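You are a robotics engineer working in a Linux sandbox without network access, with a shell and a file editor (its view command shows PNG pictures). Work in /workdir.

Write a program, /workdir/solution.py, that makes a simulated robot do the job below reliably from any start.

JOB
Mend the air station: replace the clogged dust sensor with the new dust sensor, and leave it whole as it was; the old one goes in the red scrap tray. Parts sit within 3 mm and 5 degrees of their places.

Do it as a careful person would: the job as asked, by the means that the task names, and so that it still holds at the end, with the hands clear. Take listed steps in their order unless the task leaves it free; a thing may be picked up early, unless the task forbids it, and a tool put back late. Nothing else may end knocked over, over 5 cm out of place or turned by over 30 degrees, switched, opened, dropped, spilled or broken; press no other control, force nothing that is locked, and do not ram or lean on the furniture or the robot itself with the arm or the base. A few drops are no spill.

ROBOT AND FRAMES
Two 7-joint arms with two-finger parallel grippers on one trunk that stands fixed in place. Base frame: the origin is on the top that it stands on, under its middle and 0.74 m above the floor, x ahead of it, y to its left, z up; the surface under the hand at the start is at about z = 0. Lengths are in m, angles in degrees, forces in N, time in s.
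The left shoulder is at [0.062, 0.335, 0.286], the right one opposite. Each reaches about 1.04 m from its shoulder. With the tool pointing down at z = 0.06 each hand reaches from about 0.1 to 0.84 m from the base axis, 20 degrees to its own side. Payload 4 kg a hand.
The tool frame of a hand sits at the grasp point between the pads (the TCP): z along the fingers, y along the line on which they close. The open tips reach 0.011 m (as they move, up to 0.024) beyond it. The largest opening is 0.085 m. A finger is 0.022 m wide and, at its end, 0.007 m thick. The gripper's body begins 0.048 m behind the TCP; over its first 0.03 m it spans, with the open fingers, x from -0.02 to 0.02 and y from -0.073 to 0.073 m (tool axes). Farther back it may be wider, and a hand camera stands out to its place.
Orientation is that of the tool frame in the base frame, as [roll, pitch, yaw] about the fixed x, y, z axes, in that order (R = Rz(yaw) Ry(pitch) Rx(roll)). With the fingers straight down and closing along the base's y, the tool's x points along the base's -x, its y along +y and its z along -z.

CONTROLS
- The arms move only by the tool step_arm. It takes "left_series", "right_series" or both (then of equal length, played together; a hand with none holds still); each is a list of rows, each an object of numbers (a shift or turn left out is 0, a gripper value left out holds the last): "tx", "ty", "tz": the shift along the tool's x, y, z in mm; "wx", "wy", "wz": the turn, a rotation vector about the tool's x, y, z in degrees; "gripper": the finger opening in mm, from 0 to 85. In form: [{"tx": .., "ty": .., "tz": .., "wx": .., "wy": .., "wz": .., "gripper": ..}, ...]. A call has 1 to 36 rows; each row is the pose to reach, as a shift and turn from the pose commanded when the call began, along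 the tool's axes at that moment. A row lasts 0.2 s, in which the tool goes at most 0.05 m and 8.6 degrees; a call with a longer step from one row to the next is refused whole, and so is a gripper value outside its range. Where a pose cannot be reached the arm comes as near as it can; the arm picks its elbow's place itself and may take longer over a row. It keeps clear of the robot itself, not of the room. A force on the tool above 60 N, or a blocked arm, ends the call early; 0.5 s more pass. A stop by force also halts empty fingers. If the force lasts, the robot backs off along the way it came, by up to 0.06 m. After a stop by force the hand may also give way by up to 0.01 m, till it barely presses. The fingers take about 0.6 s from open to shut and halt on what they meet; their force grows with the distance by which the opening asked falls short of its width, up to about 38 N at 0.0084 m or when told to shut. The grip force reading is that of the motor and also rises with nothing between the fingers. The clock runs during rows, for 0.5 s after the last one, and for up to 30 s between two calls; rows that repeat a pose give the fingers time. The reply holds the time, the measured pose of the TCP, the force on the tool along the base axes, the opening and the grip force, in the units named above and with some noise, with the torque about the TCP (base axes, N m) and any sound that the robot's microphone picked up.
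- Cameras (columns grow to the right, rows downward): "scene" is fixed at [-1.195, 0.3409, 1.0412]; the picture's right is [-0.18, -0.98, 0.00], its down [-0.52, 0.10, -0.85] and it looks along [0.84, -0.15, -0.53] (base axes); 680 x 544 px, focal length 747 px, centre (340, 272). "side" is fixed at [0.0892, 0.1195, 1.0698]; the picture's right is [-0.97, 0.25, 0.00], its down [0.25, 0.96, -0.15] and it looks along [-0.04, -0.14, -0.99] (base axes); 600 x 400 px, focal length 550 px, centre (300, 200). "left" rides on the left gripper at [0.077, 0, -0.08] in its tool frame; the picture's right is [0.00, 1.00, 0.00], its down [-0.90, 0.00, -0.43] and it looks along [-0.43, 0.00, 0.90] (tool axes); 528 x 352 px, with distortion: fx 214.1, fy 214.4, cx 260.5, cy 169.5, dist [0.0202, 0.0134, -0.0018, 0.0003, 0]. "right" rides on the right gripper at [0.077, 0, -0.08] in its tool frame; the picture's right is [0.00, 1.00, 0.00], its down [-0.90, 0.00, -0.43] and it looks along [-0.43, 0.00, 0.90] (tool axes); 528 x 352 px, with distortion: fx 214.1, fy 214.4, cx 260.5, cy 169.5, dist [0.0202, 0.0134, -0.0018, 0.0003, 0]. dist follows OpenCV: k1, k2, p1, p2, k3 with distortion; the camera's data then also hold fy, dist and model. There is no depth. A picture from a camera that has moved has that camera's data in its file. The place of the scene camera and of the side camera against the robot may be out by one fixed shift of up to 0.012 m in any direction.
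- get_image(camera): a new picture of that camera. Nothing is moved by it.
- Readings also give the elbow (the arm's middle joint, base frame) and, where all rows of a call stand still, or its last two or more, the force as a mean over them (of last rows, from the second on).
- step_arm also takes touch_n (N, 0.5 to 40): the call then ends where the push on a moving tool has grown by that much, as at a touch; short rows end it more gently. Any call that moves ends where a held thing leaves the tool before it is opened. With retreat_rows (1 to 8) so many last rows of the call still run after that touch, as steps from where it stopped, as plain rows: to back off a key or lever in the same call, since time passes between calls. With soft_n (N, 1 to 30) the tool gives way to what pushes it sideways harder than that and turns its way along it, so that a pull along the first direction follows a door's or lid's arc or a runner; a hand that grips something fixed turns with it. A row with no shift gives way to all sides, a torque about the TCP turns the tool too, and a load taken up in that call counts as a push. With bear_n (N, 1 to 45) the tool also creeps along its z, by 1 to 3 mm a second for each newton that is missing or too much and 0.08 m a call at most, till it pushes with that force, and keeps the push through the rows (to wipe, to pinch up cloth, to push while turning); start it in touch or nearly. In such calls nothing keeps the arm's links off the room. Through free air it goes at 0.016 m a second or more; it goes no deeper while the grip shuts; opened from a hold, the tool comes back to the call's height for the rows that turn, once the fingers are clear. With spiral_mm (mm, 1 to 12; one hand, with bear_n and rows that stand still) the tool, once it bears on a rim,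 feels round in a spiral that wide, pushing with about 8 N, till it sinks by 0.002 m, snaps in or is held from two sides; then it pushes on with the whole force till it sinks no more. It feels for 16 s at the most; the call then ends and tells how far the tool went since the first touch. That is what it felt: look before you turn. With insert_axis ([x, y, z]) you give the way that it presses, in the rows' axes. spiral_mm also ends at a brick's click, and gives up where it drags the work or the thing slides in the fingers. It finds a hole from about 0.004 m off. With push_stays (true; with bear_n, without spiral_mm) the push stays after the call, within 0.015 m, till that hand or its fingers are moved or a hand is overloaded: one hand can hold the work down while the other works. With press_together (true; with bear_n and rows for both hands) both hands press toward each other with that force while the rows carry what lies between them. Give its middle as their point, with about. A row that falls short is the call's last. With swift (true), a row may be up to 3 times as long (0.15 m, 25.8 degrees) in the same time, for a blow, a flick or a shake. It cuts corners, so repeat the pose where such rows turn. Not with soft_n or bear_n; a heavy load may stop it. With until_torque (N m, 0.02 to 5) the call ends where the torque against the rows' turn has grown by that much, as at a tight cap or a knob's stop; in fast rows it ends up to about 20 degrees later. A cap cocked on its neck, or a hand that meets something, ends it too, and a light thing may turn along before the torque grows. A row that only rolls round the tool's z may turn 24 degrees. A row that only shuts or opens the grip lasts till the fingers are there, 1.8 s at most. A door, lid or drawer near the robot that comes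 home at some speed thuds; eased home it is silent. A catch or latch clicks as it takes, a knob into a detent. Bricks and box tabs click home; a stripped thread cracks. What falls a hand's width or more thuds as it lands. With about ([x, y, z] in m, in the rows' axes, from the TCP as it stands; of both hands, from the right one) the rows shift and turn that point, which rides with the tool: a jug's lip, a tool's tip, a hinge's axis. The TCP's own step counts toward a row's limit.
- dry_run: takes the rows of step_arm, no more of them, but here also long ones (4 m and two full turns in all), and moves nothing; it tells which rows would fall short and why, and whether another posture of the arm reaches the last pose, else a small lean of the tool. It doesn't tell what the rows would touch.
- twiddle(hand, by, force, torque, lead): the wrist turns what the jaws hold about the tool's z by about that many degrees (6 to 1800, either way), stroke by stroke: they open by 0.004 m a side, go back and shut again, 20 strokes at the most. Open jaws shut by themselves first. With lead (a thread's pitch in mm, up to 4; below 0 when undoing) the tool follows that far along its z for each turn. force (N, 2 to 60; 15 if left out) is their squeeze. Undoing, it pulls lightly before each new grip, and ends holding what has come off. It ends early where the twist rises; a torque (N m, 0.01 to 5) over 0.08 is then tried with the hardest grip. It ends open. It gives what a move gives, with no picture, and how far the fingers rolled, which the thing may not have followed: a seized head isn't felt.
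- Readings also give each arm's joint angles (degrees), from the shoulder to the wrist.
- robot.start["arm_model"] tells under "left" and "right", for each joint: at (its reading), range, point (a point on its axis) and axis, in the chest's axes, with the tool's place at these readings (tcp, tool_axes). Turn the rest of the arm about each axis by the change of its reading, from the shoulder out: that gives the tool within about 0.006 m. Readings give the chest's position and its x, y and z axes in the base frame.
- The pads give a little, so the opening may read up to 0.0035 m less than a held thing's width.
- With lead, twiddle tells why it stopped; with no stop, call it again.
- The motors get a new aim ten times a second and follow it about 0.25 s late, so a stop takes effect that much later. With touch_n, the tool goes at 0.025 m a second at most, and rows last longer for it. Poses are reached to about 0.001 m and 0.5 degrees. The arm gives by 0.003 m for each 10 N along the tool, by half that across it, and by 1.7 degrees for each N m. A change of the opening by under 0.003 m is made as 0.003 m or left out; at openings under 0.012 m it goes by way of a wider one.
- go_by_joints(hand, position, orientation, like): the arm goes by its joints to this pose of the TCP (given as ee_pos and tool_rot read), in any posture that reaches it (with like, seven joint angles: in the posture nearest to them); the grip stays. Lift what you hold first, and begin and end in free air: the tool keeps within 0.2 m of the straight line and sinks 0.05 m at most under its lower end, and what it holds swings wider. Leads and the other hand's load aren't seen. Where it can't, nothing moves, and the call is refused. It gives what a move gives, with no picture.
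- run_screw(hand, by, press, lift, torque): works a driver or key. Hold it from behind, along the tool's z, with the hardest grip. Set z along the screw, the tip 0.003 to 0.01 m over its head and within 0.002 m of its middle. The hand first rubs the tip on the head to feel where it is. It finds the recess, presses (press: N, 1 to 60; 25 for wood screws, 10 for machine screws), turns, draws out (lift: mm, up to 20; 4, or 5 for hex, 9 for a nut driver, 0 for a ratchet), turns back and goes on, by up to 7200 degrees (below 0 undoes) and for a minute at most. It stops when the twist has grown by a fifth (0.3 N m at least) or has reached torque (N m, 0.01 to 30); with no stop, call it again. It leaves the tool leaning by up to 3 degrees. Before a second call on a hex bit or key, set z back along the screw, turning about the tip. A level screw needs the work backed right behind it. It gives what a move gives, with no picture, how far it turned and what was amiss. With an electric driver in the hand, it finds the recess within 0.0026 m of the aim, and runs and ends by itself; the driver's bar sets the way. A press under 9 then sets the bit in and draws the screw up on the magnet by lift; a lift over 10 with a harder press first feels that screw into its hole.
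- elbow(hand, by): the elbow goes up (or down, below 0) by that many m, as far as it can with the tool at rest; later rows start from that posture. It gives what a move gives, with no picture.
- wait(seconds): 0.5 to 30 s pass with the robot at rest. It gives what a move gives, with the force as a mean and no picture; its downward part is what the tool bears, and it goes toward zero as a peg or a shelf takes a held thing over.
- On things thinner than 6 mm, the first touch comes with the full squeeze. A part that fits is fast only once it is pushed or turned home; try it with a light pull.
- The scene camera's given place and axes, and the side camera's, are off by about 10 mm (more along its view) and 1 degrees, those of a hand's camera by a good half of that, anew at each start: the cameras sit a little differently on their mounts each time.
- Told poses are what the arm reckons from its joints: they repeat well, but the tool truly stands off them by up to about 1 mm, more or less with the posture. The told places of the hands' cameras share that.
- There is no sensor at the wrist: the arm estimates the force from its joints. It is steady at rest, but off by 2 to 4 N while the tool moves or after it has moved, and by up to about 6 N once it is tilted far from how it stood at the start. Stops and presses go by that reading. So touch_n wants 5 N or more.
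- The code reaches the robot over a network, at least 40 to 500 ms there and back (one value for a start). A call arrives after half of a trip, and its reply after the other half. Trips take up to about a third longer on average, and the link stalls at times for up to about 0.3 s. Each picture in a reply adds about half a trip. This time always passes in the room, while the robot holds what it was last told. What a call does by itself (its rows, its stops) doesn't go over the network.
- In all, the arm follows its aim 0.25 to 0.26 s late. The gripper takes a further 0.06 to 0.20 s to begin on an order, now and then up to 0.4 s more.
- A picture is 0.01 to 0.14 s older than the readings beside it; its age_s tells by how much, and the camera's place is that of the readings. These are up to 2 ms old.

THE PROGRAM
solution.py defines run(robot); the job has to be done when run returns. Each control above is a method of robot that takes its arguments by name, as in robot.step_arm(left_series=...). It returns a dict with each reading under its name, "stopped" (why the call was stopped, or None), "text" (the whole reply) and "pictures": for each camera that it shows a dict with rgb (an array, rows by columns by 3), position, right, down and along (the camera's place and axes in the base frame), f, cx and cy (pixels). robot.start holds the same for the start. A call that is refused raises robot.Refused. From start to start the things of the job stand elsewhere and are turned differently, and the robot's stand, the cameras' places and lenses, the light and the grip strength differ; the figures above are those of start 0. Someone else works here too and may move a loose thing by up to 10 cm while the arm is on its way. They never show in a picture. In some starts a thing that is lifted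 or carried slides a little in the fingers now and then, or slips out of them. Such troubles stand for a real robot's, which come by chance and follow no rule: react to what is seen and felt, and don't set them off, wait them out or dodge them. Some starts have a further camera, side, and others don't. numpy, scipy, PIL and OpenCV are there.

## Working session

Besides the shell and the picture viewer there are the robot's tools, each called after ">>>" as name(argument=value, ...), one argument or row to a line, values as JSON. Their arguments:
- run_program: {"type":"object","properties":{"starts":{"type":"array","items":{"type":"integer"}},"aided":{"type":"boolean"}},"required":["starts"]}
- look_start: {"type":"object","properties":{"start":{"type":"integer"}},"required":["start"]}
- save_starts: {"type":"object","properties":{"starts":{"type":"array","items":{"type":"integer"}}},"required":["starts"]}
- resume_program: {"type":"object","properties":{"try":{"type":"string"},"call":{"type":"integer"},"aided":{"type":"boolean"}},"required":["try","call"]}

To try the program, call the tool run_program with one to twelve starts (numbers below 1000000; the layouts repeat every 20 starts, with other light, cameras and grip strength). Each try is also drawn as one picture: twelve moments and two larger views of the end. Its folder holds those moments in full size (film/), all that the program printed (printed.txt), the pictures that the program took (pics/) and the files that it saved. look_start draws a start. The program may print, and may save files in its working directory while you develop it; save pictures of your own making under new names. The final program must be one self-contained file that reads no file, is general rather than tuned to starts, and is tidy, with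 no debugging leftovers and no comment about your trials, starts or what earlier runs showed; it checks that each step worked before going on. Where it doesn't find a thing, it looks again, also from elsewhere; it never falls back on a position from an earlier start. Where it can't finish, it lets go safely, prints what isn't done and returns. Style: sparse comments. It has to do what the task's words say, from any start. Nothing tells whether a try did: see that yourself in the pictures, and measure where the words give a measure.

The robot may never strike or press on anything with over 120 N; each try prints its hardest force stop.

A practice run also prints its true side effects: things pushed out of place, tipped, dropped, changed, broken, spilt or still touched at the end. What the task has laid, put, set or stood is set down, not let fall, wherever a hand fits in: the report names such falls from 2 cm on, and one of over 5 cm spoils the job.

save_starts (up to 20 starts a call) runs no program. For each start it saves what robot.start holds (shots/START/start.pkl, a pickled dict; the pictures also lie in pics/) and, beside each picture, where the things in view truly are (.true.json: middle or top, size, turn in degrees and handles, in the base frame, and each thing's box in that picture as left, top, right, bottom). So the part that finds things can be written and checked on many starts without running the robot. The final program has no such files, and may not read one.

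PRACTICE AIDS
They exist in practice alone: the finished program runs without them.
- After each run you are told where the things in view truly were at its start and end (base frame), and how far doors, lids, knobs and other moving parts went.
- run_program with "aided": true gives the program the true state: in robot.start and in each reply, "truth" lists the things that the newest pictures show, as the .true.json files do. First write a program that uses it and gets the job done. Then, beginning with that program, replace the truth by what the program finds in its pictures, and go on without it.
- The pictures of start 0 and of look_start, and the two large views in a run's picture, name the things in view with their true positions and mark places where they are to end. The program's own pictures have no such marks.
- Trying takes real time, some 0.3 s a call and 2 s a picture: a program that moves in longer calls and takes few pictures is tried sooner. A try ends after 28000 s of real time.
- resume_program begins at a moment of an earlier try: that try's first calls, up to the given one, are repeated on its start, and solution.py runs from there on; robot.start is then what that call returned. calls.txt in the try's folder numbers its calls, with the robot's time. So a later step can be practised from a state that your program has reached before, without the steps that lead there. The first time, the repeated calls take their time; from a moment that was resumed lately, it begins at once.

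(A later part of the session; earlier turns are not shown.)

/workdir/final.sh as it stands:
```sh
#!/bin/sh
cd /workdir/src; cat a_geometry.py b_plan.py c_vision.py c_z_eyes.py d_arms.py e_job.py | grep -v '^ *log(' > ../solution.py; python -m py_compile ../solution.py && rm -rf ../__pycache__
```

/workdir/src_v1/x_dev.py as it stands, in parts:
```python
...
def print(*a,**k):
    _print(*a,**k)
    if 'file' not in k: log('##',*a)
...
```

View /workdir/runs/045_start31418/film.png

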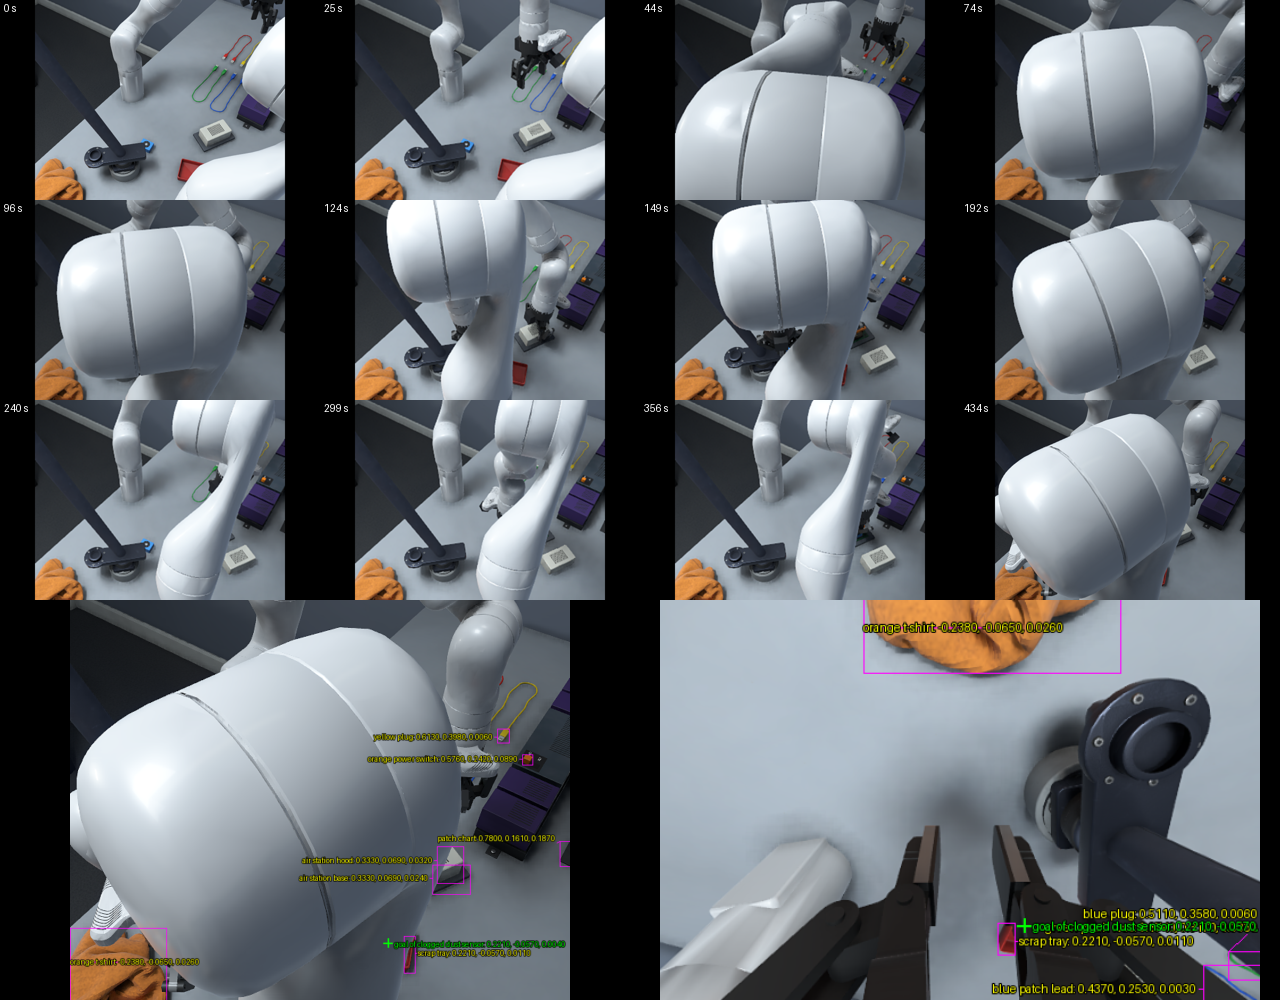

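```bash
cd /workdir && for d in runs/045_*; do echo "== $d"; grep -E "^(transfer|seat|##|drag|push|settle)" $d/log.txt | cut -c1-110 | sed 's/np.float64//'; grep -E "out of reach|stopped .*limit|blocked" $d/trace.txt | cut -c1-80; done
```

```text
== runs/045_start31410
transfer bar None 1.0 ('right', 0.016, 0)
transfer old tray 0.2 ('right', 0.034, 0)
transfer new base 0.1 ('right', 0.034, 0)
seat new 0 0 [-0.3 -0.   0.5] [ 0.1 -0.1  0.1] 0.1 -0.2 True
transfer bar base 0.7 ('right', 0.016, 0)
seat bar 0 0 [ 0.1 -0.2  0.7] [-0.  -0.2 -0.2] 0.9 -0.4 True
transfer hood base 0.8 ('right', 0.057, 8)
seat hood 0 0 [0.2 0.2 0.9] [-0.   0.1 -0.1] 1.3 0.6 True
push 21.0 True
## The air station is mended.
== runs/045_start31411
transfer bar None 1.2 ('left', 0.016, 0)
transfer old tray 0.1 ('left', 0.034, 0)
transfer new base 0.1 ('left', 0.034, 0)
seat new 0 0 [0.  0.1 0.4] [-0.2 -0.2  0.2] 0.4 2.3 True
transfer bar base 0.7 ('left', 0.016, 0)
seat bar 0 0 [0.2 0.5 0. ] [0.2 0.1 0.2] -0.1 2.9 True
transfer hood base 0.0 ('left', 0.057, 0)
seat hood 0 0 [ 0.6 -0.1  1.4] [ 0.1 -0.1 -0.2] 1.4 2.9 True
push 31.3 True
## The air station is mended.
== runs/045_start31412
transfer bar None 0.9 ('right', 0.016, 0)
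transfer old tray 0.1 ('right', 0.034, 0)
transfer new base 0.2 ('right', 0.034, 0)
transfer new base 0.4 ('right', 0.034, 0)
seat new 0 0 [-0.3 -0.3  0.2] [-0.   0.1 -0.2] -0.1 1.1 True
transfer bar base 0.7 ('right', 0.016, 0)
seat bar 0 0 [-0.3  0.2 -0.4] [ 0.   0.  -0.1] 0.4 0.7 True
transfer hood base 1.8 ('right', 0.057, 16)
seat hood 0 0 [0.1 0.5 1.2] [-0.1  0.1 -0.1] 1.1 0.1 True
push 24.1 True
## The air station is mended.
== runs/045_start31413
transfer bar None 1.4 ('left', 0.016, 0)
transfer old tray 0.0 ('left', 0.034, 0)
transfer new base 0.3 ('left', 0.034, 0)
## Trouble: the new sensor left the fingers.
settle new None [ 0.1505 -0.1051  0.0103] 178 2 -0.0007
transfer new None 37.2 ('left', 0.044, 150)
settle new None [ 0.15   -0.1054  0.0105] 178 2 -0.0005
settle new None [ 0.1497 -0.1051  0.0107] 178 2 -0.0003
settle new None [ 0.4986 -0.1168  0.0166] 89 1 -0.0004
transfer new None 11.9 ('left', 0.022, 90)
settle new None [ 0.4992 -0.1162  0.0162] 90 1 -0.0008
settle new None [ 0.4995 -0.116   0.0159] 90 1 -0.0011
settle new None [ 0.2525 -0.1931  0.01  ] 1 1 -0.001
transfer new base 0.3 ('left', 0.034, 0)
seat new 0 0 [-0.1  0.1 -0.1] [ 0.2  0.3 -0.3] 0.2 3.2 True
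transfer bar base 0.7 ('left', 0.016, 0)
seat bar 0 0 [ 0.3 -0.1  0.7] [ 0.1  0.2 -0.2] 0.8 1.2 True
transfer hood base 0.3 ('left', 0.057, 0)
seat hood 0 0 [ 0.3 -0.6  1.5] [-0.  -0.1 -0.2] 1.2 2.3 True
push 23.5 True
## The air station is mended.
84 148.5 travel<go<watch_from<hover<put left None [0.2607, -0.0078, 0.0965] [180
172 294.6 travel<go<watch_from<hover<put left None [0.4074, -0.0348, 0.0755] [-1
176 299.9 travel<go<hover<put<advance left None [0.4896, -0.1026, 0.0757] [-179.
270 458.5 travel<go<watch_from<hover<put left None [0.3594, 0.0556, 0.097] [179.
== runs/045_start31414
transfer bar None 1.2 ('left', 0.016, 0)
transfer old tray 0.2 ('left', 0.034, 0)
transfer new base 0.1 ('left', 0.034, 0)
transfer new base 0.1 ('left', 0.034, 0)
transfer new base 0.1 ('left', 0.034, 0)
seat new 0 0 [-0.3 -0.1  0.4] [-0.2 -0.2 -0.1] 0.4 0.8 True
transfer bar base 0.7 ('left', 0.016, 0)
seat bar 0 0 [ 0.4 -0.   0.3] [ 0.2 -0.1 -0.3] 0.3 0.6 True
transfer hood base 0.2 ('left', 0.057, 0)
seat hood 0 0 [-0.1 -0.5  1.6] [ 0.1  0.1 -0.1] 2.0 1.5 True
push 22.9 True
## The air station is mended.
== runs/045_start31415
transfer bar None 2.1 ('right', 0.016, 0)
transfer old tray 0.2 ('right', 0.034, 0)
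transfer new base 0.3 ('right', 0.034, 0)
seat new 0 0 [ 0.5  0.1 -0. ] [ 0.  -0.1  0.2] -0.1 -0.2 True
transfer bar base 0.7 ('right', 0.016, 0)
seat bar 0 0 [2.8 0.3 0.1] [-0.2  2.5  0.2] -0.1 -1.2 True
transfer hood base 0.4 ('right', 0.057, 0)
seat hood 0 0 [0.4 0.3 1.1] [-0. -0.  0.] 1.2 0.1 True
push 26.9 True
## The air station is mended.
141 225.7 travel<go<watch_from<reach<transfer right None [0.1895, -0.053, 0.0826
144 229.3 travel<go<reach<transfer<advance right None [0.1665, -0.0121, 0.077] [
154 243.5 travel<go<watch_from<hover<put right None [0.1757, 0.1097, 0.0938] [18
== runs/045_start31416
transfer bar None 1.0 ('left', 0.016, 0)
transfer old tray 0.0 ('left', 0.034, 0)
transfer new base 6.0 ('left', 0.034, 8)
seat new 0 0 [-0.3 -0.1 -0.3] [-0.3  0.4  0.1] -0.1 2.4 True
transfer bar base 0.7 ('left', 0.016, 0)
seat bar 0 0 [ 0.5  0.4 -0.3] [-0.  -0.4  0. ] 0.1 3.1 True
transfer hood base 0.0 ('left', 0.057, 0)
seat hood 0 0 [-0.2 -0.   1.7] [ 0.2 -0.2  0.2] 1.4 3.5 True
push 25.6 True
## The air station is mended.
== runs/045_start31417
transfer bar None 2.7 ('left', 0.016, 8)
transfer old tray 0.5 ('left', 0.034, 8)
transfer new base 0.6 ('left', 0.034, 8)
seat new 0 0 [0.1 0.3 0.6] [-0.  -0.2  0. ] -0.1 1.8 True
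transfer bar base 1.1 ('left', 0.016, 8)
seat bar 0 0 [-0.3 -0.2  0.4] [-0.   0.1  0.1] 0.4 0.3 True
transfer hood base 0.5 ('left', 0.057, 8)
seat hood 0 0 [0.  0.  1.2] [ 0.1  0.1 -0.1] 1.2 -0.6 True
push 23.0 True
## The air station is mended.
== runs/045_start31418
transfer bar None 1.1 ('left', 0.016, 0)
transfer old tray 0.2 ('left', 0.034, 0)
transfer new None 100.0 ('right', 0.044, 8)
transfer new base 0.5 ('right', 0.034, 0)
seat new 0 0 [-0.1 -0.4 -0. ] [ 0.  -0.3  0.2] -0.3 0.7 True
transfer bar base 0.7 ('right', 0.016, 0)
seat bar 0 0 [-0.1  0.2 -0.7] [-0.2  0.3 -0.1] -0.1 1.8 True
transfer hood base 0.1 ('left', 0.057, 0)
seat hood 0 0 [ 0.2 -0.4  1.3] [ 0.1 -0.  -0. ] 1.4 1.6 True
push 26.3 True
## The air station is mended.
124 205.4 travel<go<watch_from<hover<put left None [0.179, -0.0861, 0.0743] [179
197 316.4 travel<go<watch_from<hover<put right None [0.2848, 0.0551, 0.0934] [-1
== runs/045_start31419
transfer bar None 1.4 ('right', 0.016, 0)
transfer old tray 0.2 ('right', 0.034, 0)
transfer new base 3.1 ('right', 0.034, 16)
seat new 0 0 [-0.3 -0.2  0.1] [-0.2  0.4 -0.3] -0.0 -1.2 True
transfer bar base 0.7 ('right', 0.016, 0)
seat bar 0 0 [ 0.1 -0.2 -0.4] [ 0.  -0.   0.3] -0.0 -0.3 True
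transfer hood base 0.5 ('right', 0.057, 8)
seat hood 0 0 [0.1 0.2 1.2] [ 0.  -0.   0.2] 1.0 1.2 True
push 22.2 True
## The air station is mended.
72 123.5 travel<go<watch_from<hover<put right None [0.2789, -0.0548, 0.0843] [18
74 125.7 travel<go<watch_from<hover<put right None [0.2899, -0.0924, 0.0816] [17
118 192.7 travel<go<watch_from<hover<put right None [0.3401, -0.0091, 0.0755] [1
== runs/045_start31420
transfer bar None 1.6 ('right', 0.016, 0)
transfer old tray 0.1 ('right', 0.034, 0)
transfer new None 100.0 ('left', 0.044, 8)
transfer new base 1.1 ('right', 0.034, 8)
seat new 0 0 [0.3 0.2 0.2] [0.1 0.2 0.3] -0.1 1.3 True
transfer bar base 1.0 ('right', 0.016, 0)
seat bar 0 0 [0.3 0.5 0.3] [ 0.1 -0.6  0.1] 0.3 2.5 True
transfer hood base 1.0 ('right', 0.057, 8)
seat hood 0 0 [0.1 0.4 0.8] [ 0.   0.1 -0.1] 1.5 1.6 True
push 23.2 True
## The air station is mended.
97 157.3 travel<go<watch_from<hover<put right None [0.2367, 0.0911, 0.0749] [-17
212 341.1 travel<go<watch_from<reach<transfer right None [0.2835, 0.0648, 0.0767
== runs/045_start31421
transfer bar None 1.6 ('right', 0.016, 0)
transfer old tray 0.1 ('right', 0.034, 0)
transfer new base 2.2 ('right', 0.034, 8)
seat new 0 0 [-0.3  0.4 -0.1] [-0.3  0.1  0. ] 0.3 1.7 True
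transfer bar base 0.7 ('right', 0.016, 0)
seat bar 0 0 [-0.1 -0.2 -0.3] [-0.1 -0.2 -0. ] -0.4 0.7 True
transfer hood base 0.4 ('right', 0.057, 0)
seat hood 0 0 [-0.1  0.2  1.4] [-0.   0.1  0.1] 1.3 0.2 True
push 27.9 True
## The air station is mended.
```

```bash
cd /workdir && tail -8 runs/045_start31418/log.txt | cut -c1-200; python - <<'E'
import glob
from PIL import Image
fs=sorted(glob.glob('runs/045_start31418/pics/*.png'))[-2:]
ims=[Image.open(f) for f in fs]; print(fs)
o=Image.new('RGB',(sum(i.width for i in ims),ims[0].height)); x=0
for i in ims: o.paste(i,(x,0)); x+=i.width
o.save('/tmp/end31418.png')
E
```

```text
seat hood 0 0 [ 0.2 -0.4  1.3] [ 0.1 -0.  -0. ] 1.4 1.6 True
push 26.3 True
  p53 c261 l confirm<let_go | hood s0.97 v1.00 c1.00 x0 u0.5  
   elbow left True 0.008
  p54 c274 l confirm<inspect | tray s1.00 v1.00 c1.00 x3 u0.5  
confirm old 1.0 1.0 1.0 [ 0.2  0.4 -0.3  0.4 -0.6 -0.1]
  p55 c277 l confirm<inspect | hood s0.99 v1.00 c1.00 x4 u0.5  
## The air station is mended.
['runs/045_start31418/pics/314_left.png', 'runs/045_start31418/pics/317_left.png']
```

View /tmp/end31418.png

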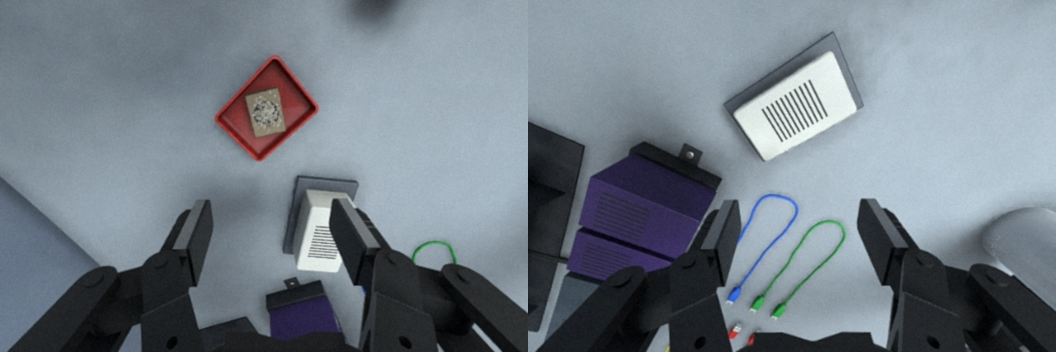

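```bash
cd /workdir && ./final.sh && md5sum solution.py && cp solution.py /tmp/final_v2.py && wc -l solution.py && awk 'length>120{print FILENAME": "FNR}' solution.py; grep -nE "open\(|pickle|log\(|truth|time\.sleep" solution.py; python -m pyflakes solution.py 2>/dev/null; grep -n "#" solution.py; sed -n '/^def route/,/^class Grasp/p' solution.py
```

```text
c6eb7f4d99a6edade325565db02c39d9  solution.py
1972 solution.py
18:# Every thing's frame is at the middle of its box, x along its length.
35:# ---------------------------------------------------------------- geometry
133:# ---------------------------------------------------------------- the robot's shape
236:# ---------------------------------------------------------------- planning
656:# ---------------------------------------------------------------- pictures
663:# Ranges of brightness and of the warm, green and red channels relative to it.
755:# ---------------------------------------------------------------- what the things look like
756:# An edge is a row of: point (3), direction along it (3), direction in which its channel falls (3), channel, weight.
784:# Rounded boxes as they appear: height of the middle, size, radii of level and upright edges (mm), channel, weight.
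939:# ---------------------------------------------------------------- keeping track
941:# Boxes round a finger: size in x, y, z, how far behind the tip, how far out from the pad.
969:    # -- who carries whom
1039:    # -- one picture
1301:# ---------------------------------------------------------------- moving
1512:# ---------------------------------------------------------------- the job
1529:    # -- looking
1596:    # -- choosing
1633:    # -- taking
1715:    # -- putting
1809:    # -- the hood
1872:    # -- the order of things
def route(room, hand, start, goal, shape, solids, other_arm, lowest, laden=False):
    """Rows for the cheapest way found from start to goal, or None; a load is kept low in case it slips."""
    def cost(tools):
        return room.cost(hand, tools, shape, solids, other_arm, leeway)

    def spheres(tools):
        return arm_spheres(hand, np.array(tools), shape, posture(hand, np.array(tools))[1])[:2]

    def legs(*states):
        return [between(p, q, .02) for p, q in zip(states, states[1:]) if np.abs(q - p).max() > 1e-6]

    def length(*states):
        return np.linalg.norm(np.diff(states, axis=0) * STATE_SCALE, axis=1).sum() + 60 * laden * np.max(states, 0)[2]

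    def rated(*vias):
        middle = legs(first, *vias, last)
        return max(cost(sum(middle, tops)).max(), ends) + length(first, *vias, last), middle

    def up_to(state, height):
        return np.r_[state[:2], max(state[2], height), state[3:]]

    a, b = state_of(start, hand), state_of(goal, hand)
    first, last = up_to(a, lowest), up_to(b, lowest)
    tops = list(tools_of(np.array([first, last])))
    uprights = sum(legs(a, first) + legs(last, b), [start, goal])
    leeway = max(LEEWAY, room.beyond(*spheres(uprights)).max() + .01)
    if cost(uprights).max() > max(BARRED, cost([start, goal]).max() + 10):
        return None
    ends = max(min(cost(uprights).max(), 20), cost(tops).max())
    ways = [rated(up_to(a, lowest + rise), up_to(b, lowest + rise)) for rise in (0, .015, .03, .05, .08, .12)]
    score, way = min(ways, key=lambda entry: entry[0])
    if score > ends + length(first, last) + 1.5:
        vias = scattered(first, last, lowest, 900, 1.3)
        rank = np.maximum(cost(tools_of(vias)), ends) + [length(first, via, last) for via in vias]
        for i in np.argsort(rank)[:120]:
            if rank[i] < min(score - .5, ends + 20):
                score, way = min((score, way), rated(vias[i]), key=lambda entry: entry[0])
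    for allowance in (4, 15):
        if ends < BARRED and score > ends + length(first, last) + allowance + 8:
            targets = tools_of(scattered(first, last, lowest, 400, 2))
            found = explore(*tops, targets, lambda tools: cost(tools) > ends + allowance)
            if found:
                score, way = ends + allowance, found
    rows = [pose for leg in legs(a, first) + way + legs(last, b) for pose in leg + leg[-1:]] or [goal]
    gaps = arms_gap(*spheres([start] + rows), *other_arm).min(1)
    return rows if score < max(BARRED, ends + 10) and gaps.min() > min(.003, gaps[0] - .002) else None


class Grasp:
```

>>> run_program(
  starts=[31422,31423,31424,31425,31426,31427,31428,31429,31440,31441],
)

```text
start 31422: the program ran to its end; ended at 367 s after 213 calls; force stops 0; side effects: none; picture: runs/046_start31422/film.png
truly, at the start (base frame, m): air station base middle [0.255, 0.097, 0.024], turned -137.0 degrees; new dust sensor middle [0.156, -0.061, 0.011], turned -62.0 degrees; air station hood middle [0.255, 0.097, 0.032], turned -137.0 degrees; red scrap tray top [0.303, -0.037, 0.004], turned -135.0 degrees; orange power switch middle [0.576, 0.242, 0.089], slid to 0.0 (shut 0.0, open 0.016); blue patch lead middle [0.437, 0.253, 0.003]; blue plug middle [0.511, 0.358, 0.006], turned -45.0 degrees; blue plug middle [0.542, 0.327, 0.006], turned -45.0 degrees; green patch lead middle [0.374, 0.317, 0.003]; green plug middle [0.478, 0.391, 0.006], turned -45.0 degrees; green plug middle [0.447, 0.422, 0.006], turned -45.0 degrees; yellow plug middle [0.582, 0.429, 0.006], turned 135.0 degrees; yellow plug middle [0.613, 0.398, 0.006], turned 135.0 degrees; red plug middle [0.55, 0.462, 0.006], turned 135.0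 degrees; red plug middle [0.519, 0.493, 0.006], turned 135.0 degrees; scrap tray middle [0.303, -0.037, 0.011], turned -135.0 degrees
truly, at the end (base frame, m): air station base middle [0.256, 0.098, 0.024], turned -137.0 degrees; new dust sensor middle [0.256, 0.098, 0.026], turned -137.0 degrees; air station hood middle [0.256, 0.098, 0.032], turned -137.0 degrees; clogged dust sensor middle [0.303, -0.037, 0.015], turned 165.0 degrees; red scrap tray top [0.303, -0.037, 0.004], turned -135.0 degrees; green patch lead middle [0.374, 0.317, 0.003]; blue patch lead middle [0.437, 0.253, 0.003]; scrap tray middle [0.303, -0.037, 0.011], turned -135.0 degrees; green plug middle [0.447, 0.422, 0.006], turned -45.0 degrees; green plug middle [0.478, 0.391, 0.006], turned -45.0 degrees; blue plug middle [0.511, 0.358, 0.006], turned -45.0 degrees; blue plug middle [0.542, 0.327, 0.006], turned -45.0 degrees; orange power switch middle [0.576, 0.242, 0.089], slid to 0.0 (shut 0.0, open 0.016); red plug middle [0.519, 0.493, 0.006], turned 135.0 degrees
truly, parts that move: orange power switch slides from 0 (shut) to 16 (open) mm: 0 at the start, 0 to 0 on the way, 0 at the end
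The air station is mended.

start 31423: the program ran to its end; ended at 364 s after 217 calls; force stops 0; side effects: none; picture: runs/046_start31423/film.png
truly, at the start (base frame, m): air station base middle [0.254, -0.02, 0.024], turned -83.0 degrees; new dust sensor middle [0.16, -0.143, 0.011], turned -76.0 degrees; air station hood middle [0.254, -0.02, 0.032], turned -83.0 degrees; red scrap tray top [0.417, -0.066, 0.004], turned -9.0 degrees; orange power switch middle [0.436, 0.279, 0.089], slid to 0.0 (shut 0.0, open 0.016); blue patch lead middle [0.33, 0.188, 0.003]; patch chart middle [0.637, 0.365, 0.187], turned -90.0 degrees; blue plug middle [0.352, 0.315, 0.006], turned 0.0 degrees; scrap tray middle [0.417, -0.066, 0.011], turned -9.0 degrees; green patch lead middle [0.24, 0.188, 0.003]; blue plug middle [0.308, 0.315, 0.006], turned 0.0 degrees; green plug middle [0.262, 0.315, 0.006], turned 0.0 degrees; green plug middle [0.218, 0.315, 0.006], turned 0.0 degrees; yellow plug middle [0.352, 0.416, 0.006], turned -180.0 degrees; yellow plug middle [0.308, 0.416, 0.006], turned -180.0 degrees; red plug middle [0.262, 0.416, 0.006], turned -180.0 degrees
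truly, at the end (base frame, m): air station base middle [0.254, -0.02, 0.024], turned -83.0 degrees; new dust sensor middle [0.254, -0.02, 0.026], turned -83.0 degrees; air station hood middle [0.254, -0.02, 0.032], turned -83.0 degrees; clogged dust sensor middle [0.417, -0.066, 0.015], turned -69.0 degrees; red scrap tray top [0.417, -0.066, 0.004], turned -9.0 degrees; scrap tray middle [0.417, -0.066, 0.011], turned -9.0 degrees; green patch lead middle [0.24, 0.188, 0.003]; blue patch lead middle [0.33, 0.188, 0.003]; green plug middle [0.218, 0.315, 0.006], turned 0.0 degrees; green plug middle [0.262, 0.315, 0.006], turned 0.0 degrees; orange power switch middle [0.436, 0.279, 0.089], slid to 0.0 (shut 0.0, open 0.016); blue plug middle [0.308, 0.315, 0.006], turned 0.0 degrees; blue plug middle [0.352, 0.315, 0.006], turned 0.0 degrees; red plug middle [0.218, 0.416, 0.006], turned -180.0 degrees
truly, parts that move: orange power switch slides from 0 (shut) to 16 (open) mm: 0 at the start, 0 to 0 on the way, 0 at the end
The air station is mended.

start 31424: the program ran to its end; ended at 409 s after 199 calls; force stops 0; side effects: none; picture: runs/046_start31424/film.png
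truly, at the start (base frame, m): air station base middle [0.206, -0.05, 0.024], turned -90.0 degrees; new dust sensor middle [0.47, -0.129, 0.011], turned 94.0 degrees; air station hood middle [0.206, -0.05, 0.032], turned -90.0 degrees; red scrap tray top [0.352, -0.006, 0.004], turned -11.0 degrees; orange power switch middle [0.436, 0.279, 0.089], slid to 0.0 (shut 0.0, open 0.016); blue patch lead middle [0.33, 0.188, 0.003]; patch chart middle [0.637, 0.365, 0.187], turned -90.0 degrees; scrap tray middle [0.352, -0.006, 0.011], turned -11.0 degrees; blue plug middle [0.352, 0.315, 0.006], turned 0.0 degrees; green patch lead middle [0.24, 0.188, 0.003]; blue plug middle [0.308, 0.315, 0.006], turned 0.0 degrees; green plug middle [0.262, 0.315, 0.006], turned 0.0 degrees; yellow plug middle [0.352, 0.416, 0.006], turned -180.0 degrees
truly, at the end (base frame, m): air station base middle [0.206, -0.05, 0.024], turned -90.0 degrees; new dust sensor middle [0.206, -0.05, 0.026], turned 90.0 degrees; air station hood middle [0.206, -0.05, 0.032], turned -90.0 degrees; clogged dust sensor middle [0.352, -0.006, 0.015], turned -101.0 degrees; red scrap tray top [0.352, -0.006, 0.004], turned -11.0 degrees; scrap tray middle [0.352, -0.006, 0.011], turned -11.0 degrees; green patch lead middle [0.24, 0.188, 0.003]; blue patch lead middle [0.33, 0.188, 0.003]; green plug middle [0.218, 0.315, 0.006], turned 0.0 degrees; green plug middle [0.262, 0.315, 0.006], turned 0.0 degrees; blue plug middle [0.308, 0.315, 0.006], turned 0.0 degrees; blue plug middle [0.352, 0.315, 0.006], turned 0.0 degrees
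truly, parts that move: orange power switch slides from 0 (shut) to 16 (open) mm: 0 at the start, 0 to 0 on the way, 0 at the end
Trouble: the new sensor left the fingers.
The air station is mended.

start 31425: the program ran to its end; ended at 325 s after 206 calls; force stops 0; side effects: none; picture: runs/046_start31425/film.png
truly, at the start (base frame, m): air station base middle [0.209, 0.119, 0.024], turned -163.0 degrees; new dust sensor middle [0.137, -0.061, 0.011], turned -73.0 degrees; air station hood middle [0.209, 0.119, 0.032], turned -163.0 degrees; red scrap tray top [0.303, -0.037, 0.004], turned -135.0 degrees; orange power switch middle [0.576, 0.242, 0.089], slid to 0.0 (shut 0.0, open 0.016); blue patch lead middle [0.437, 0.253, 0.003]; blue plug middle [0.511, 0.358, 0.006], turned -45.0 degrees; green patch lead middle [0.374, 0.317, 0.003]; green plug middle [0.478, 0.391, 0.006], turned -45.0 degrees; blue plug middle [0.542, 0.327, 0.006], turned -45.0 degrees; green plug middle [0.447, 0.422, 0.006], turned -45.0 degrees; scrap tray middle [0.303, -0.037, 0.011], turned -135.0 degrees; yellow plug middle [0.582, 0.429, 0.006], turned 135.0 degrees; red plug middle [0.55, 0.462, 0.006], turned 135.0 degrees; yellow plug middle [0.613, 0.398, 0.006], turned 135.0 degrees; red plug middle [0.519, 0.493, 0.006], turned 135.0 degrees
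truly, at the end (base frame, m): air station base middle [0.209, 0.12, 0.024], turned -164.0 degrees; new dust sensor middle [0.209, 0.12, 0.026], turned -164.0 degrees; air station hood middle [0.209, 0.12, 0.032], turned -163.0 degrees; clogged dust sensor middle [0.303, -0.036, 0.015], turned 166.0 degrees; red scrap tray top [0.303, -0.037, 0.004], turned -135.0 degrees; green patch lead middle [0.374, 0.317, 0.003]; blue patch lead middle [0.437, 0.253, 0.003]; green plug middle [0.447, 0.422, 0.006], turned -45.0 degrees; green plug middle [0.478, 0.391, 0.006], turned -45.0 degrees; scrap tray middle [0.303, -0.037, 0.011], turned -135.0 degrees; blue plug middle [0.511, 0.358, 0.006], turned -45.0 degrees; blue plug middle [0.542, 0.327, 0.006], turned -45.0 degrees; orange power switch middle [0.576, 0.242, 0.089], slid to 0.0 (shut 0.0, open 0.016); red plug middle [0.519, 0.493, 0.006], turned 135.0 degrees; red plug middle [0.55, 0.462, 0.006], turned 135.0 degrees; yellow plug middle [0.613, 0.398, 0.006], turned 135.0 degrees
truly, parts that move: orange power switch slides from 0 (shut) to 16 (open) mm: 0 at the start, 0 to 0 on the way, 0 at the end
The air station is mended.

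start 31426: the program ran to its end; ended at 388 s after 223 calls; force stops 0; side effects: none; picture: runs/046_start31426/film.png
truly, at the start (base frame, m): air station base middle [0.206, 0.011, 0.024], turned -105.0 degrees; new dust sensor middle [0.428, -0.037, 0.011], turned 20.0 degrees; air station hood middle [0.206, 0.011, 0.032], turned -105.0 degrees; red scrap tray top [0.375, -0.147, 0.004], turned 170.0 degrees; orange power switch middle [0.436, 0.279, 0.089], slid to 0.0 (shut 0.0, open 0.016); blue patch lead middle [0.33, 0.188, 0.003]; blue plug middle [0.352, 0.315, 0.006], turned 0.0 degrees; patch chart middle [0.637, 0.365, 0.187], turned -90.0 degrees; green patch lead middle [0.24, 0.188, 0.003]; blue plug middle [0.308, 0.315, 0.006], turned 0.0 degrees; scrap tray middle [0.375, -0.147, 0.011], turned 170.0 degrees; green plug middle [0.262, 0.315, 0.006], turned 0.0 degrees; green plug middle [0.218, 0.315, 0.006], turned 0.0 degrees; yellow plug middle [0.352, 0.416, 0.006], turned -180.0 degrees; yellow plug middle [0.308, 0.416, 0.006], turned -180.0 degrees; red plug middle [0.262, 0.416, 0.006], turned -180.0 degrees
truly, at the end (base frame, m): air station base middle [0.207, 0.01, 0.024], turned -105.0 degrees; new dust sensor middle [0.207, 0.011, 0.026], turned 75.0 degrees; air station hood middle [0.207, 0.01, 0.032], turned -105.0 degrees; clogged dust sensor middle [0.375, -0.147, 0.015], turned -100.0 degrees; red scrap tray top [0.375, -0.147, 0.004], turned 170.0 degrees; green patch lead middle [0.24, 0.188, 0.003]; blue patch lead middle [0.33, 0.188, 0.003]; orange power switch middle [0.436, 0.279, 0.089], slid to 0.0 (shut 0.0, open 0.016); green plug middle [0.262, 0.315, 0.006], turned 0.0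 degrees; blue plug middle [0.308, 0.315, 0.006], turned 0.0 degrees; green plug middle [0.218, 0.315, 0.006], turned 0.0 degrees; blue plug middle [0.352, 0.315, 0.006], turned 0.0 degrees; red plug middle [0.262, 0.416, 0.006], turned -180.0 degrees; yellow plug middle [0.308, 0.416, 0.006], turned -180.0 degrees; red plug middle [0.218, 0.416, 0.006], turned -180.0 degrees; yellow plug middle [0.352, 0.416, 0.006], turned -180.0 degrees
truly, parts that move: orange power switch slides from 0 (shut) to 16 (open) mm: 0 at the start, 0 to 0 on the way, 0 at the end
The air station is mended.

start 31427: the program ran to its end; ended at 359 s after 230 calls; force stops 0; side effects: none; picture: runs/046_start31427/film.png
truly, at the start (base frame, m): air station base middle [0.272, 0.11, 0.024], turned -139.0 degrees; new dust sensor middle [0.223, -0.042, 0.011], turned -48.0 degrees; air station hood middle [0.272, 0.11, 0.032], turned -139.0 degrees; red scrap tray top [0.341, 0.018, 0.004], turned 125.0 degrees; orange power switch middle [0.576, 0.242, 0.089], slid to 0.0 (shut 0.0, open 0.016); green plug middle [0.478, 0.391, 0.006], turned -45.0 degrees; green plug middle [0.447, 0.422, 0.006], turned -45.0 degrees; blue plug middle [0.511, 0.358, 0.006], turned -45.0 degrees; blue plug middle [0.542, 0.327, 0.006], turned -45.0 degrees; red plug middle [0.55, 0.462, 0.006], turned 135.0 degrees; red plug middle [0.519, 0.493, 0.006], turned 135.0 degrees; yellow plug middle [0.582, 0.429, 0.006], turned 135.0 degrees; green patch lead middle [0.374, 0.317, 0.003]; yellow plug middle [0.613, 0.398, 0.006], turned 135.0 degrees; scrap tray middle [0.341, 0.018, 0.011], turned 125.0 degrees; blue patch lead middle [0.437, 0.253, 0.003]
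truly, at the end (base frame, m): air station base middle [0.273, 0.11, 0.024], turned -139.0 degrees; new dust sensor middle [0.272, 0.11, 0.026], turned -139.0 degrees; air station hood middle [0.273, 0.11, 0.032], turned -139.0 degrees; clogged dust sensor middle [0.34, 0.018, 0.015], turned -145.0 degrees; red scrap tray top [0.341, 0.019, 0.004], turned 125.0 degrees; green patch lead middle [0.374, 0.317, 0.003]; blue patch lead middle [0.437, 0.253, 0.003]; green plug middle [0.478, 0.391, 0.006], turned -45.0 degrees; green plug middle [0.447, 0.422, 0.006], turned -45.0 degrees; blue plug middle [0.511, 0.358, 0.006], turned -45.0 degrees; scrap tray middle [0.341, 0.019, 0.011], turned 125.0 degrees; orange power switch middle [0.576, 0.242, 0.089], slid to 0.0 (shut 0.0, open 0.016); blue plug middle [0.542, 0.327, 0.006], turned -45.0 degrees; red plug middle [0.55, 0.462, 0.006], turned 135.0 degrees; red plug middle [0.519, 0.493, 0.006], turned 135.0 degrees; yellow plug middle [0.582, 0.429, 0.006], turned 135.0 degrees
truly, parts that move: orange power switch slides from 0 (shut) to 16 (open) mm: 0 at the start, 0 to 0 on the way, 0 at the end
The air station is mended.

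start 31428: the program ran to its end; ended at 388 s after 210 calls; force stops 0; side effects: none; picture: runs/046_start31428/film.png
truly, at the start (base frame, m): air station base middle [0.212, -0.072, 0.024], turned -114.0 degrees; new dust sensor middle [0.308, 0.051, 0.011], turned 174.0 degrees; air station hood middle [0.212, -0.072, 0.032], turned -114.0 degrees; red scrap tray top [0.371, -0.191, 0.004], turned -121.0 degrees; scrap tray middle [0.371, -0.191, 0.011], turned -121.0 degrees; orange power switch middle [0.436, 0.279, 0.089], slid to 0.0 (shut 0.0, open 0.016); patch chart middle [0.637, 0.365, 0.187], turned -90.0 degrees; blue patch lead middle [0.33, 0.188, 0.003]
truly, at the end (base frame, m): air station base middle [0.213, -0.073, 0.024], turned -114.0 degrees; new dust sensor middle [0.213, -0.073, 0.026], turned 66.0 degrees; air station hood middle [0.213, -0.073, 0.032], turned -115.0 degrees; clogged dust sensor middle [0.371, -0.191, 0.015], turned -61.0 degrees; red scrap tray top [0.371, -0.191, 0.004], turned -121.0 degrees; scrap tray middle [0.371, -0.191, 0.011], turned -121.0 degrees; green patch lead middle [0.24, 0.188, 0.003]; blue patch lead middle [0.33, 0.188, 0.003]; orange power switch middle [0.436, 0.279, 0.089], slid to 0.0 (shut 0.0, open 0.016); green plug middle [0.262, 0.315, 0.006], turned 0.0 degrees; green plug middle [0.218, 0.315, 0.006], turned 0.0 degrees; blue plug middle [0.308, 0.315, 0.006], turned 0.0 degrees; blue plug middle [0.352, 0.315, 0.006], turned 0.0 degrees
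truly, parts that move: orange power switch slides from 0 (shut) to 16 (open) mm: 0 at the start, 0 to 0 on the way, 0 at the end
The air station is mended.

start 31429: the program ran to its end; ended at 363 s after 239 calls; force stops 0; side effects: none; picture: runs/046_start31429/film.png
truly, at the start (base frame, m): air station base middle [0.237, 0.192, 0.024], turned -161.0 degrees; new dust sensor middle [0.053, 0.126, 0.011], turned 100.0 degrees; air station hood middle [0.237, 0.192, 0.032], turned -161.0 degrees; red scrap tray top [0.2, 0.016, 0.004], turned 157.0 degrees; red plug middle [0.448, 0.564, 0.006], turned 135.0 degrees; red plug middle [0.479, 0.533, 0.006], turned 135.0 degrees; yellow plug middle [0.512, 0.5, 0.006], turned 135.0 degrees; green plug middle [0.377, 0.492, 0.006], turned -45.0 degrees; scrap tray middle [0.2, 0.016, 0.011], turned 157.0 degrees; green plug middle [0.408, 0.461, 0.006], turned -45.0 degrees; yellow plug middle [0.543, 0.469, 0.006], turned 135.0 degrees; blue plug middle [0.44, 0.429, 0.006], turned -45.0 degrees; blue plug middle [0.471, 0.398, 0.006], turned -45.0 degrees; orange power switch middle [0.506, 0.313, 0.089], slid to 0.0 (shut 0.0, open 0.016); blue patch lead middle [0.366, 0.324, 0.003]; green patch lead middle [0.303, 0.388, 0.003]
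truly, at the end (base frame, m): air station base middle [0.237, 0.192, 0.024], turned -161.0 degrees; new dust sensor middle [0.237, 0.192, 0.026], turned 19.0 degrees; air station hood middle [0.237, 0.192, 0.032], turned -161.0 degrees; clogged dust sensor middle [0.201, 0.017, 0.015], turned -143.0 degrees; red scrap tray top [0.2, 0.016, 0.004], turned 157.0 degrees; orange power switch middle [0.506, 0.313, 0.089], slid to 0.0 (shut 0.0, open 0.016); scrap tray middle [0.2, 0.016, 0.011], turned 157.0 degrees; green plug middle [0.408, 0.461, 0.006], turned -45.0 degrees; blue plug middle [0.44, 0.429, 0.006], turned -45.0 degrees; green plug middle [0.377, 0.492, 0.006], turned -45.0 degrees; green patch lead middle [0.303, 0.388, 0.003]; blue patch lead middle [0.366, 0.324, 0.003]; blue plug middle [0.471, 0.398, 0.006], turned -45.0 degrees; red plug middle [0.479, 0.533, 0.006], turned 135.0 degrees; yellow plug middle [0.512, 0.5, 0.006], turned 135.0 degrees; red plug middle [0.448, 0.564, 0.006], turned 135.0 degrees
truly, parts that move: orange power switch slides from 0 (shut) to 16 (open) mm: 0 at the start, 0 to 0 on the way, 0 at the end
The air station is mended.

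start 31440: the program ran to its end; ended at 411 s after 274 calls; force stops 0; side effects: none; picture: runs/046_start31440/film.png
truly, at the start (base frame, m): air station base middle [0.125, 0.154, 0.024], turned -109.0 degrees; new dust sensor middle [0.074, -0.073, 0.011], turned 53.0 degrees; air station hood middle [0.125, 0.154, 0.032], turned -109.0 degrees; red scrap tray top [0.192, -0.022, 0.004], turned -148.0 degrees; orange power switch middle [0.47, 0.207, 0.089], slid to 0.0 (shut 0.0, open 0.016); red plug middle [0.413, 0.458, 0.006], turned 135.0 degrees; red plug middle [0.444, 0.427, 0.006], turned 135.0 degrees; green plug middle [0.341, 0.386, 0.006], turned -45.0 degrees; yellow plug middle [0.476, 0.394, 0.006], turned 135.0 degrees; patch chart middle [0.674, 0.125, 0.187], turned -135.0 degrees; green plug middle [0.372, 0.355, 0.006], turned -45.0 degrees; blue patch lead middle [0.331, 0.218, 0.003]; yellow plug middle [0.507, 0.363, 0.006], turned 135.0 degrees; scrap tray middle [0.192, -0.022, 0.011], turned -148.0 degrees; blue plug middle [0.405, 0.323, 0.006], turned -45.0 degrees; blue plug middle [0.436, 0.292, 0.006], turned -45.0 degrees
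truly, at the end (base frame, m): air station base middle [0.125, 0.154, 0.024], turned -109.0 degrees; new dust sensor middle [0.125, 0.155, 0.026], turned 71.0 degrees; clamp bar middle [0.125, 0.155, 0.042], turned -109.0 degrees; air station hood middle [0.125, 0.154, 0.032], turned -110.0 degrees; clogged dust sensor middle [0.192, -0.022, 0.015], turned -87.0 degrees; red scrap tray top [0.192, -0.022, 0.004], turned -148.0 degrees; green patch lead middle [0.268, 0.282, 0.003]; blue patch lead middle [0.331, 0.218, 0.003]; green plug middle [0.372, 0.355, 0.006], turned -45.0 degrees; blue plug middle [0.405, 0.323, 0.006], turned -45.0 degrees; green plug middle [0.341, 0.386, 0.006], turned -45.0 degrees; blue plug middle [0.436, 0.292, 0.006], turned -45.0 degrees; scrap tray middle [0.192, -0.022, 0.011], turned -148.0 degrees; red plug middle [0.444, 0.427, 0.006], turned 135.0 degrees; yellow plug middle [0.476, 0.394, 0.006], turned 135.0 degrees; red plug middle [0.413, 0.458, 0.006], turned 135.0 degrees
truly, parts that move: orange power switch slides from 0 (shut) to 16 (open) mm: 0 at the start, 0 to 0 on the way, 0 at the end
The air station is mended.

start 31441: the program ran to its end; ended at 428 s after 219 calls; force stops 0; side effects: none; picture: runs/046_start31441/film.png
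truly, at the start (base frame, m): air station base middle [0.144, 0.157, 0.024], turned 161.0 degrees; new dust sensor middle [0.086, -0.063, 0.011], turned -28.0 degrees; air station hood middle [0.144, 0.157, 0.032], turned 161.0 degrees; red scrap tray top [0.221, -0.006, 0.004], turned -126.0 degrees; red plug middle [0.448, 0.493, 0.006], turned 135.0 degrees; orange power switch middle [0.506, 0.242, 0.089], slid to 0.0 (shut 0.0, open 0.016); red plug middle [0.479, 0.462, 0.006], turned 135.0 degrees; scrap tray middle [0.221, -0.006, 0.011], turned -126.0 degrees; green plug middle [0.377, 0.422, 0.006], turned -45.0 degrees; yellow plug middle [0.512, 0.429, 0.006], turned 135.0 degrees; green plug middle [0.408, 0.391, 0.006], turned -45.0 degrees; blue patch lead middle [0.366, 0.253, 0.003]; yellow plug middle [0.543, 0.398, 0.006], turned 135.0 degrees; patch chart middle [0.709, 0.161, 0.187], turned -135.0 degrees; blue plug middle [0.44, 0.358, 0.006], turned -45.0 degrees; blue plug middle [0.471, 0.327, 0.006], turned -45.0 degrees
truly, at the end (base frame, m): air station base middle [0.143, 0.157, 0.024], turned 161.0 degrees; new dust sensor middle [0.144, 0.157, 0.026], turned -19.0 degrees; air station hood middle [0.143, 0.157, 0.032], turned 161.0 degrees; clogged dust sensor middle [0.221, -0.007, 0.015], turned 145.0 degrees; red scrap tray top [0.221, -0.006, 0.004], turned -126.0 degrees; green plug middle [0.377, 0.422, 0.006], turned -45.0 degrees; red plug middle [0.448, 0.493, 0.006], turned 135.0 degrees; green plug middle [0.408, 0.391, 0.006], turned -45.0 degrees; red plug middle [0.479, 0.462, 0.006], turned 135.0 degrees; blue plug middle [0.44, 0.358, 0.006], turned -45.0 degrees; green patch lead middle [0.303, 0.317, 0.003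]; scrap tray middle [0.221, -0.006, 0.011], turned -126.0 degrees; blue patch lead middle [0.366, 0.253, 0.003]; orange power switch middle [0.506, 0.242, 0.089], slid to 0.0 (shut 0.0, open 0.016)
truly, parts that move: orange power switch slides from 0 (shut) to 16 (open) mm: 0 at the start, 0 to 0 on the way, 0 at the end
The air station is mended.
```

```bash
cd /workdir && cat > dev/barsheet.py <<'E'
import glob,sys,numpy as np
from PIL import Image,ImageDraw
runs=sorted(glob.glob('runs/%s_start*'%sys.argv[1])); W,H=250,200
o=Image.new('RGB',(5*W,H*((len(runs)+4)//5)))
for k,r in enumerate(runs):
    best=None
    for f in sorted(glob.glob(r+'/pics/*.png'))[-11:-5]:
        a=np.asarray(Image.open(f).convert('RGB')).astype(int)
        m=(a[...,0]>150)&(a[...,0]-a[...,2]>90)&(a[...,1]>.42*a[...,0]); b=(a[...,2]-a[...,0]>70)
        m[:60]=False; b[:60]=False; m[:,:170]=m[:,350:]=False
        s=m.sum()
        if s>500: best=(f,np.argwhere(m).mean(0))
    f,(y,x)=best
    im=Image.open(f).convert('RGB').crop((x-100,y-80,x+100,y+80)).resize((W,H),Image.LANCZOS)
    ImageDraw.Draw(im).text((3,3),r[-5:]+' '+f.split('/')[-1],fill=(255,255,0)); o.paste(im,(k%5*W,k//5*H))
o.save('/tmp/bars.png')
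E
python dev/barsheet.py 046; ls runs/046_start31424/pics | grep png | tr '\n' ' '; awk '{if(NR>1 && $2-p>6) print; p=$2}' runs/046_start31424/calls.txt
```

```text
000_left.png 000_right.png 000_scene.png 000_side.png 001_left.png 002_right.png 008_left.png 025_right.png 039_left.png 044_left.png 051_left.png 059_left.png 063_left.png 065_left.png 090_left.png 095_left.png 097_left.png 103_left.png 108_left.png 110_left.png 117_left.png 119_left.png 122_left.png 128_left.png 131_left.png 134_left.png 141_left.png 143_left.png 145_left.png 151_left.png 154_left.png 156_left.png 166_left.png 168_left.png 174_left.png 178_left.png 180_left.png 188_left.png 190_left.png 195_left.png 198_left.png 201_left.png 204_left.png 207_left.png 215_left.png 218_left.png 222_left.png 232_left.png 236_left.png 238_left.png 20 47.8 s go_by_joints
142 297.6 s step_arm
```

View /tmp/bars.png

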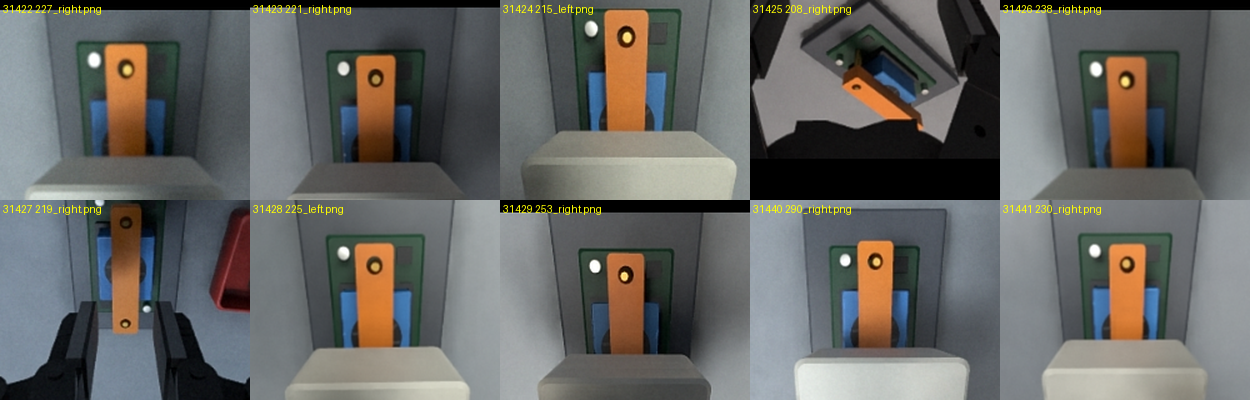

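```bash
cd /workdir && python - <<'E'
from PIL import Image,ImageDraw
ns=[151,154,156,166,168,174]
o=Image.new('RGB',(3*420,2*280))
for k,n in enumerate(ns):
    im=Image.open(f'runs/046_start31424/pics/{n}_left.png').convert('RGB').resize((420,280),Image.LANCZOS)
    ImageDraw.Draw(im).text((3,3),str(n),fill=(255,255,0)); o.paste(im,(k%3*420,k//3*280))
o.save('/tmp/slip.png')
E
sed -n 118,150p runs/046_start31424/calls.txt | tr '\n' ';'
```

```text
118 249.3 s step_arm;119 251.4 s step_arm;120 252.0 s get_image;121 254.3 s step_arm;122 257.7 s step_arm;123 258.2 s get_image;124 260.7 s step_arm;125 261.3 s get_image;126 263.1 s step_arm;127 266.6 s step_arm;128 268.7 s step_arm;129 270.6 s step_arm;130 272.6 s step_arm;131 276.5 s step_arm;132 277.9 s step_arm;133 278.4 s get_image;134 280.8 s step_arm;135 281.3 s get_image;136 283.1 s step_arm;137 285.3 s step_arm;138 287.1 s step_arm;139 288.9 s step_arm;140 290.7 s step_arm;141 291.3 s get_image;142 297.6 s step_arm;143 301.0 s step_arm;144 301.6 s get_image;145 303.9 s step_arm;146 304.5 s get_image;147 306.3 s step_arm;148 309.8 s step_arm;149 311.4 s step_arm;150 313.3 s step_arm;
```

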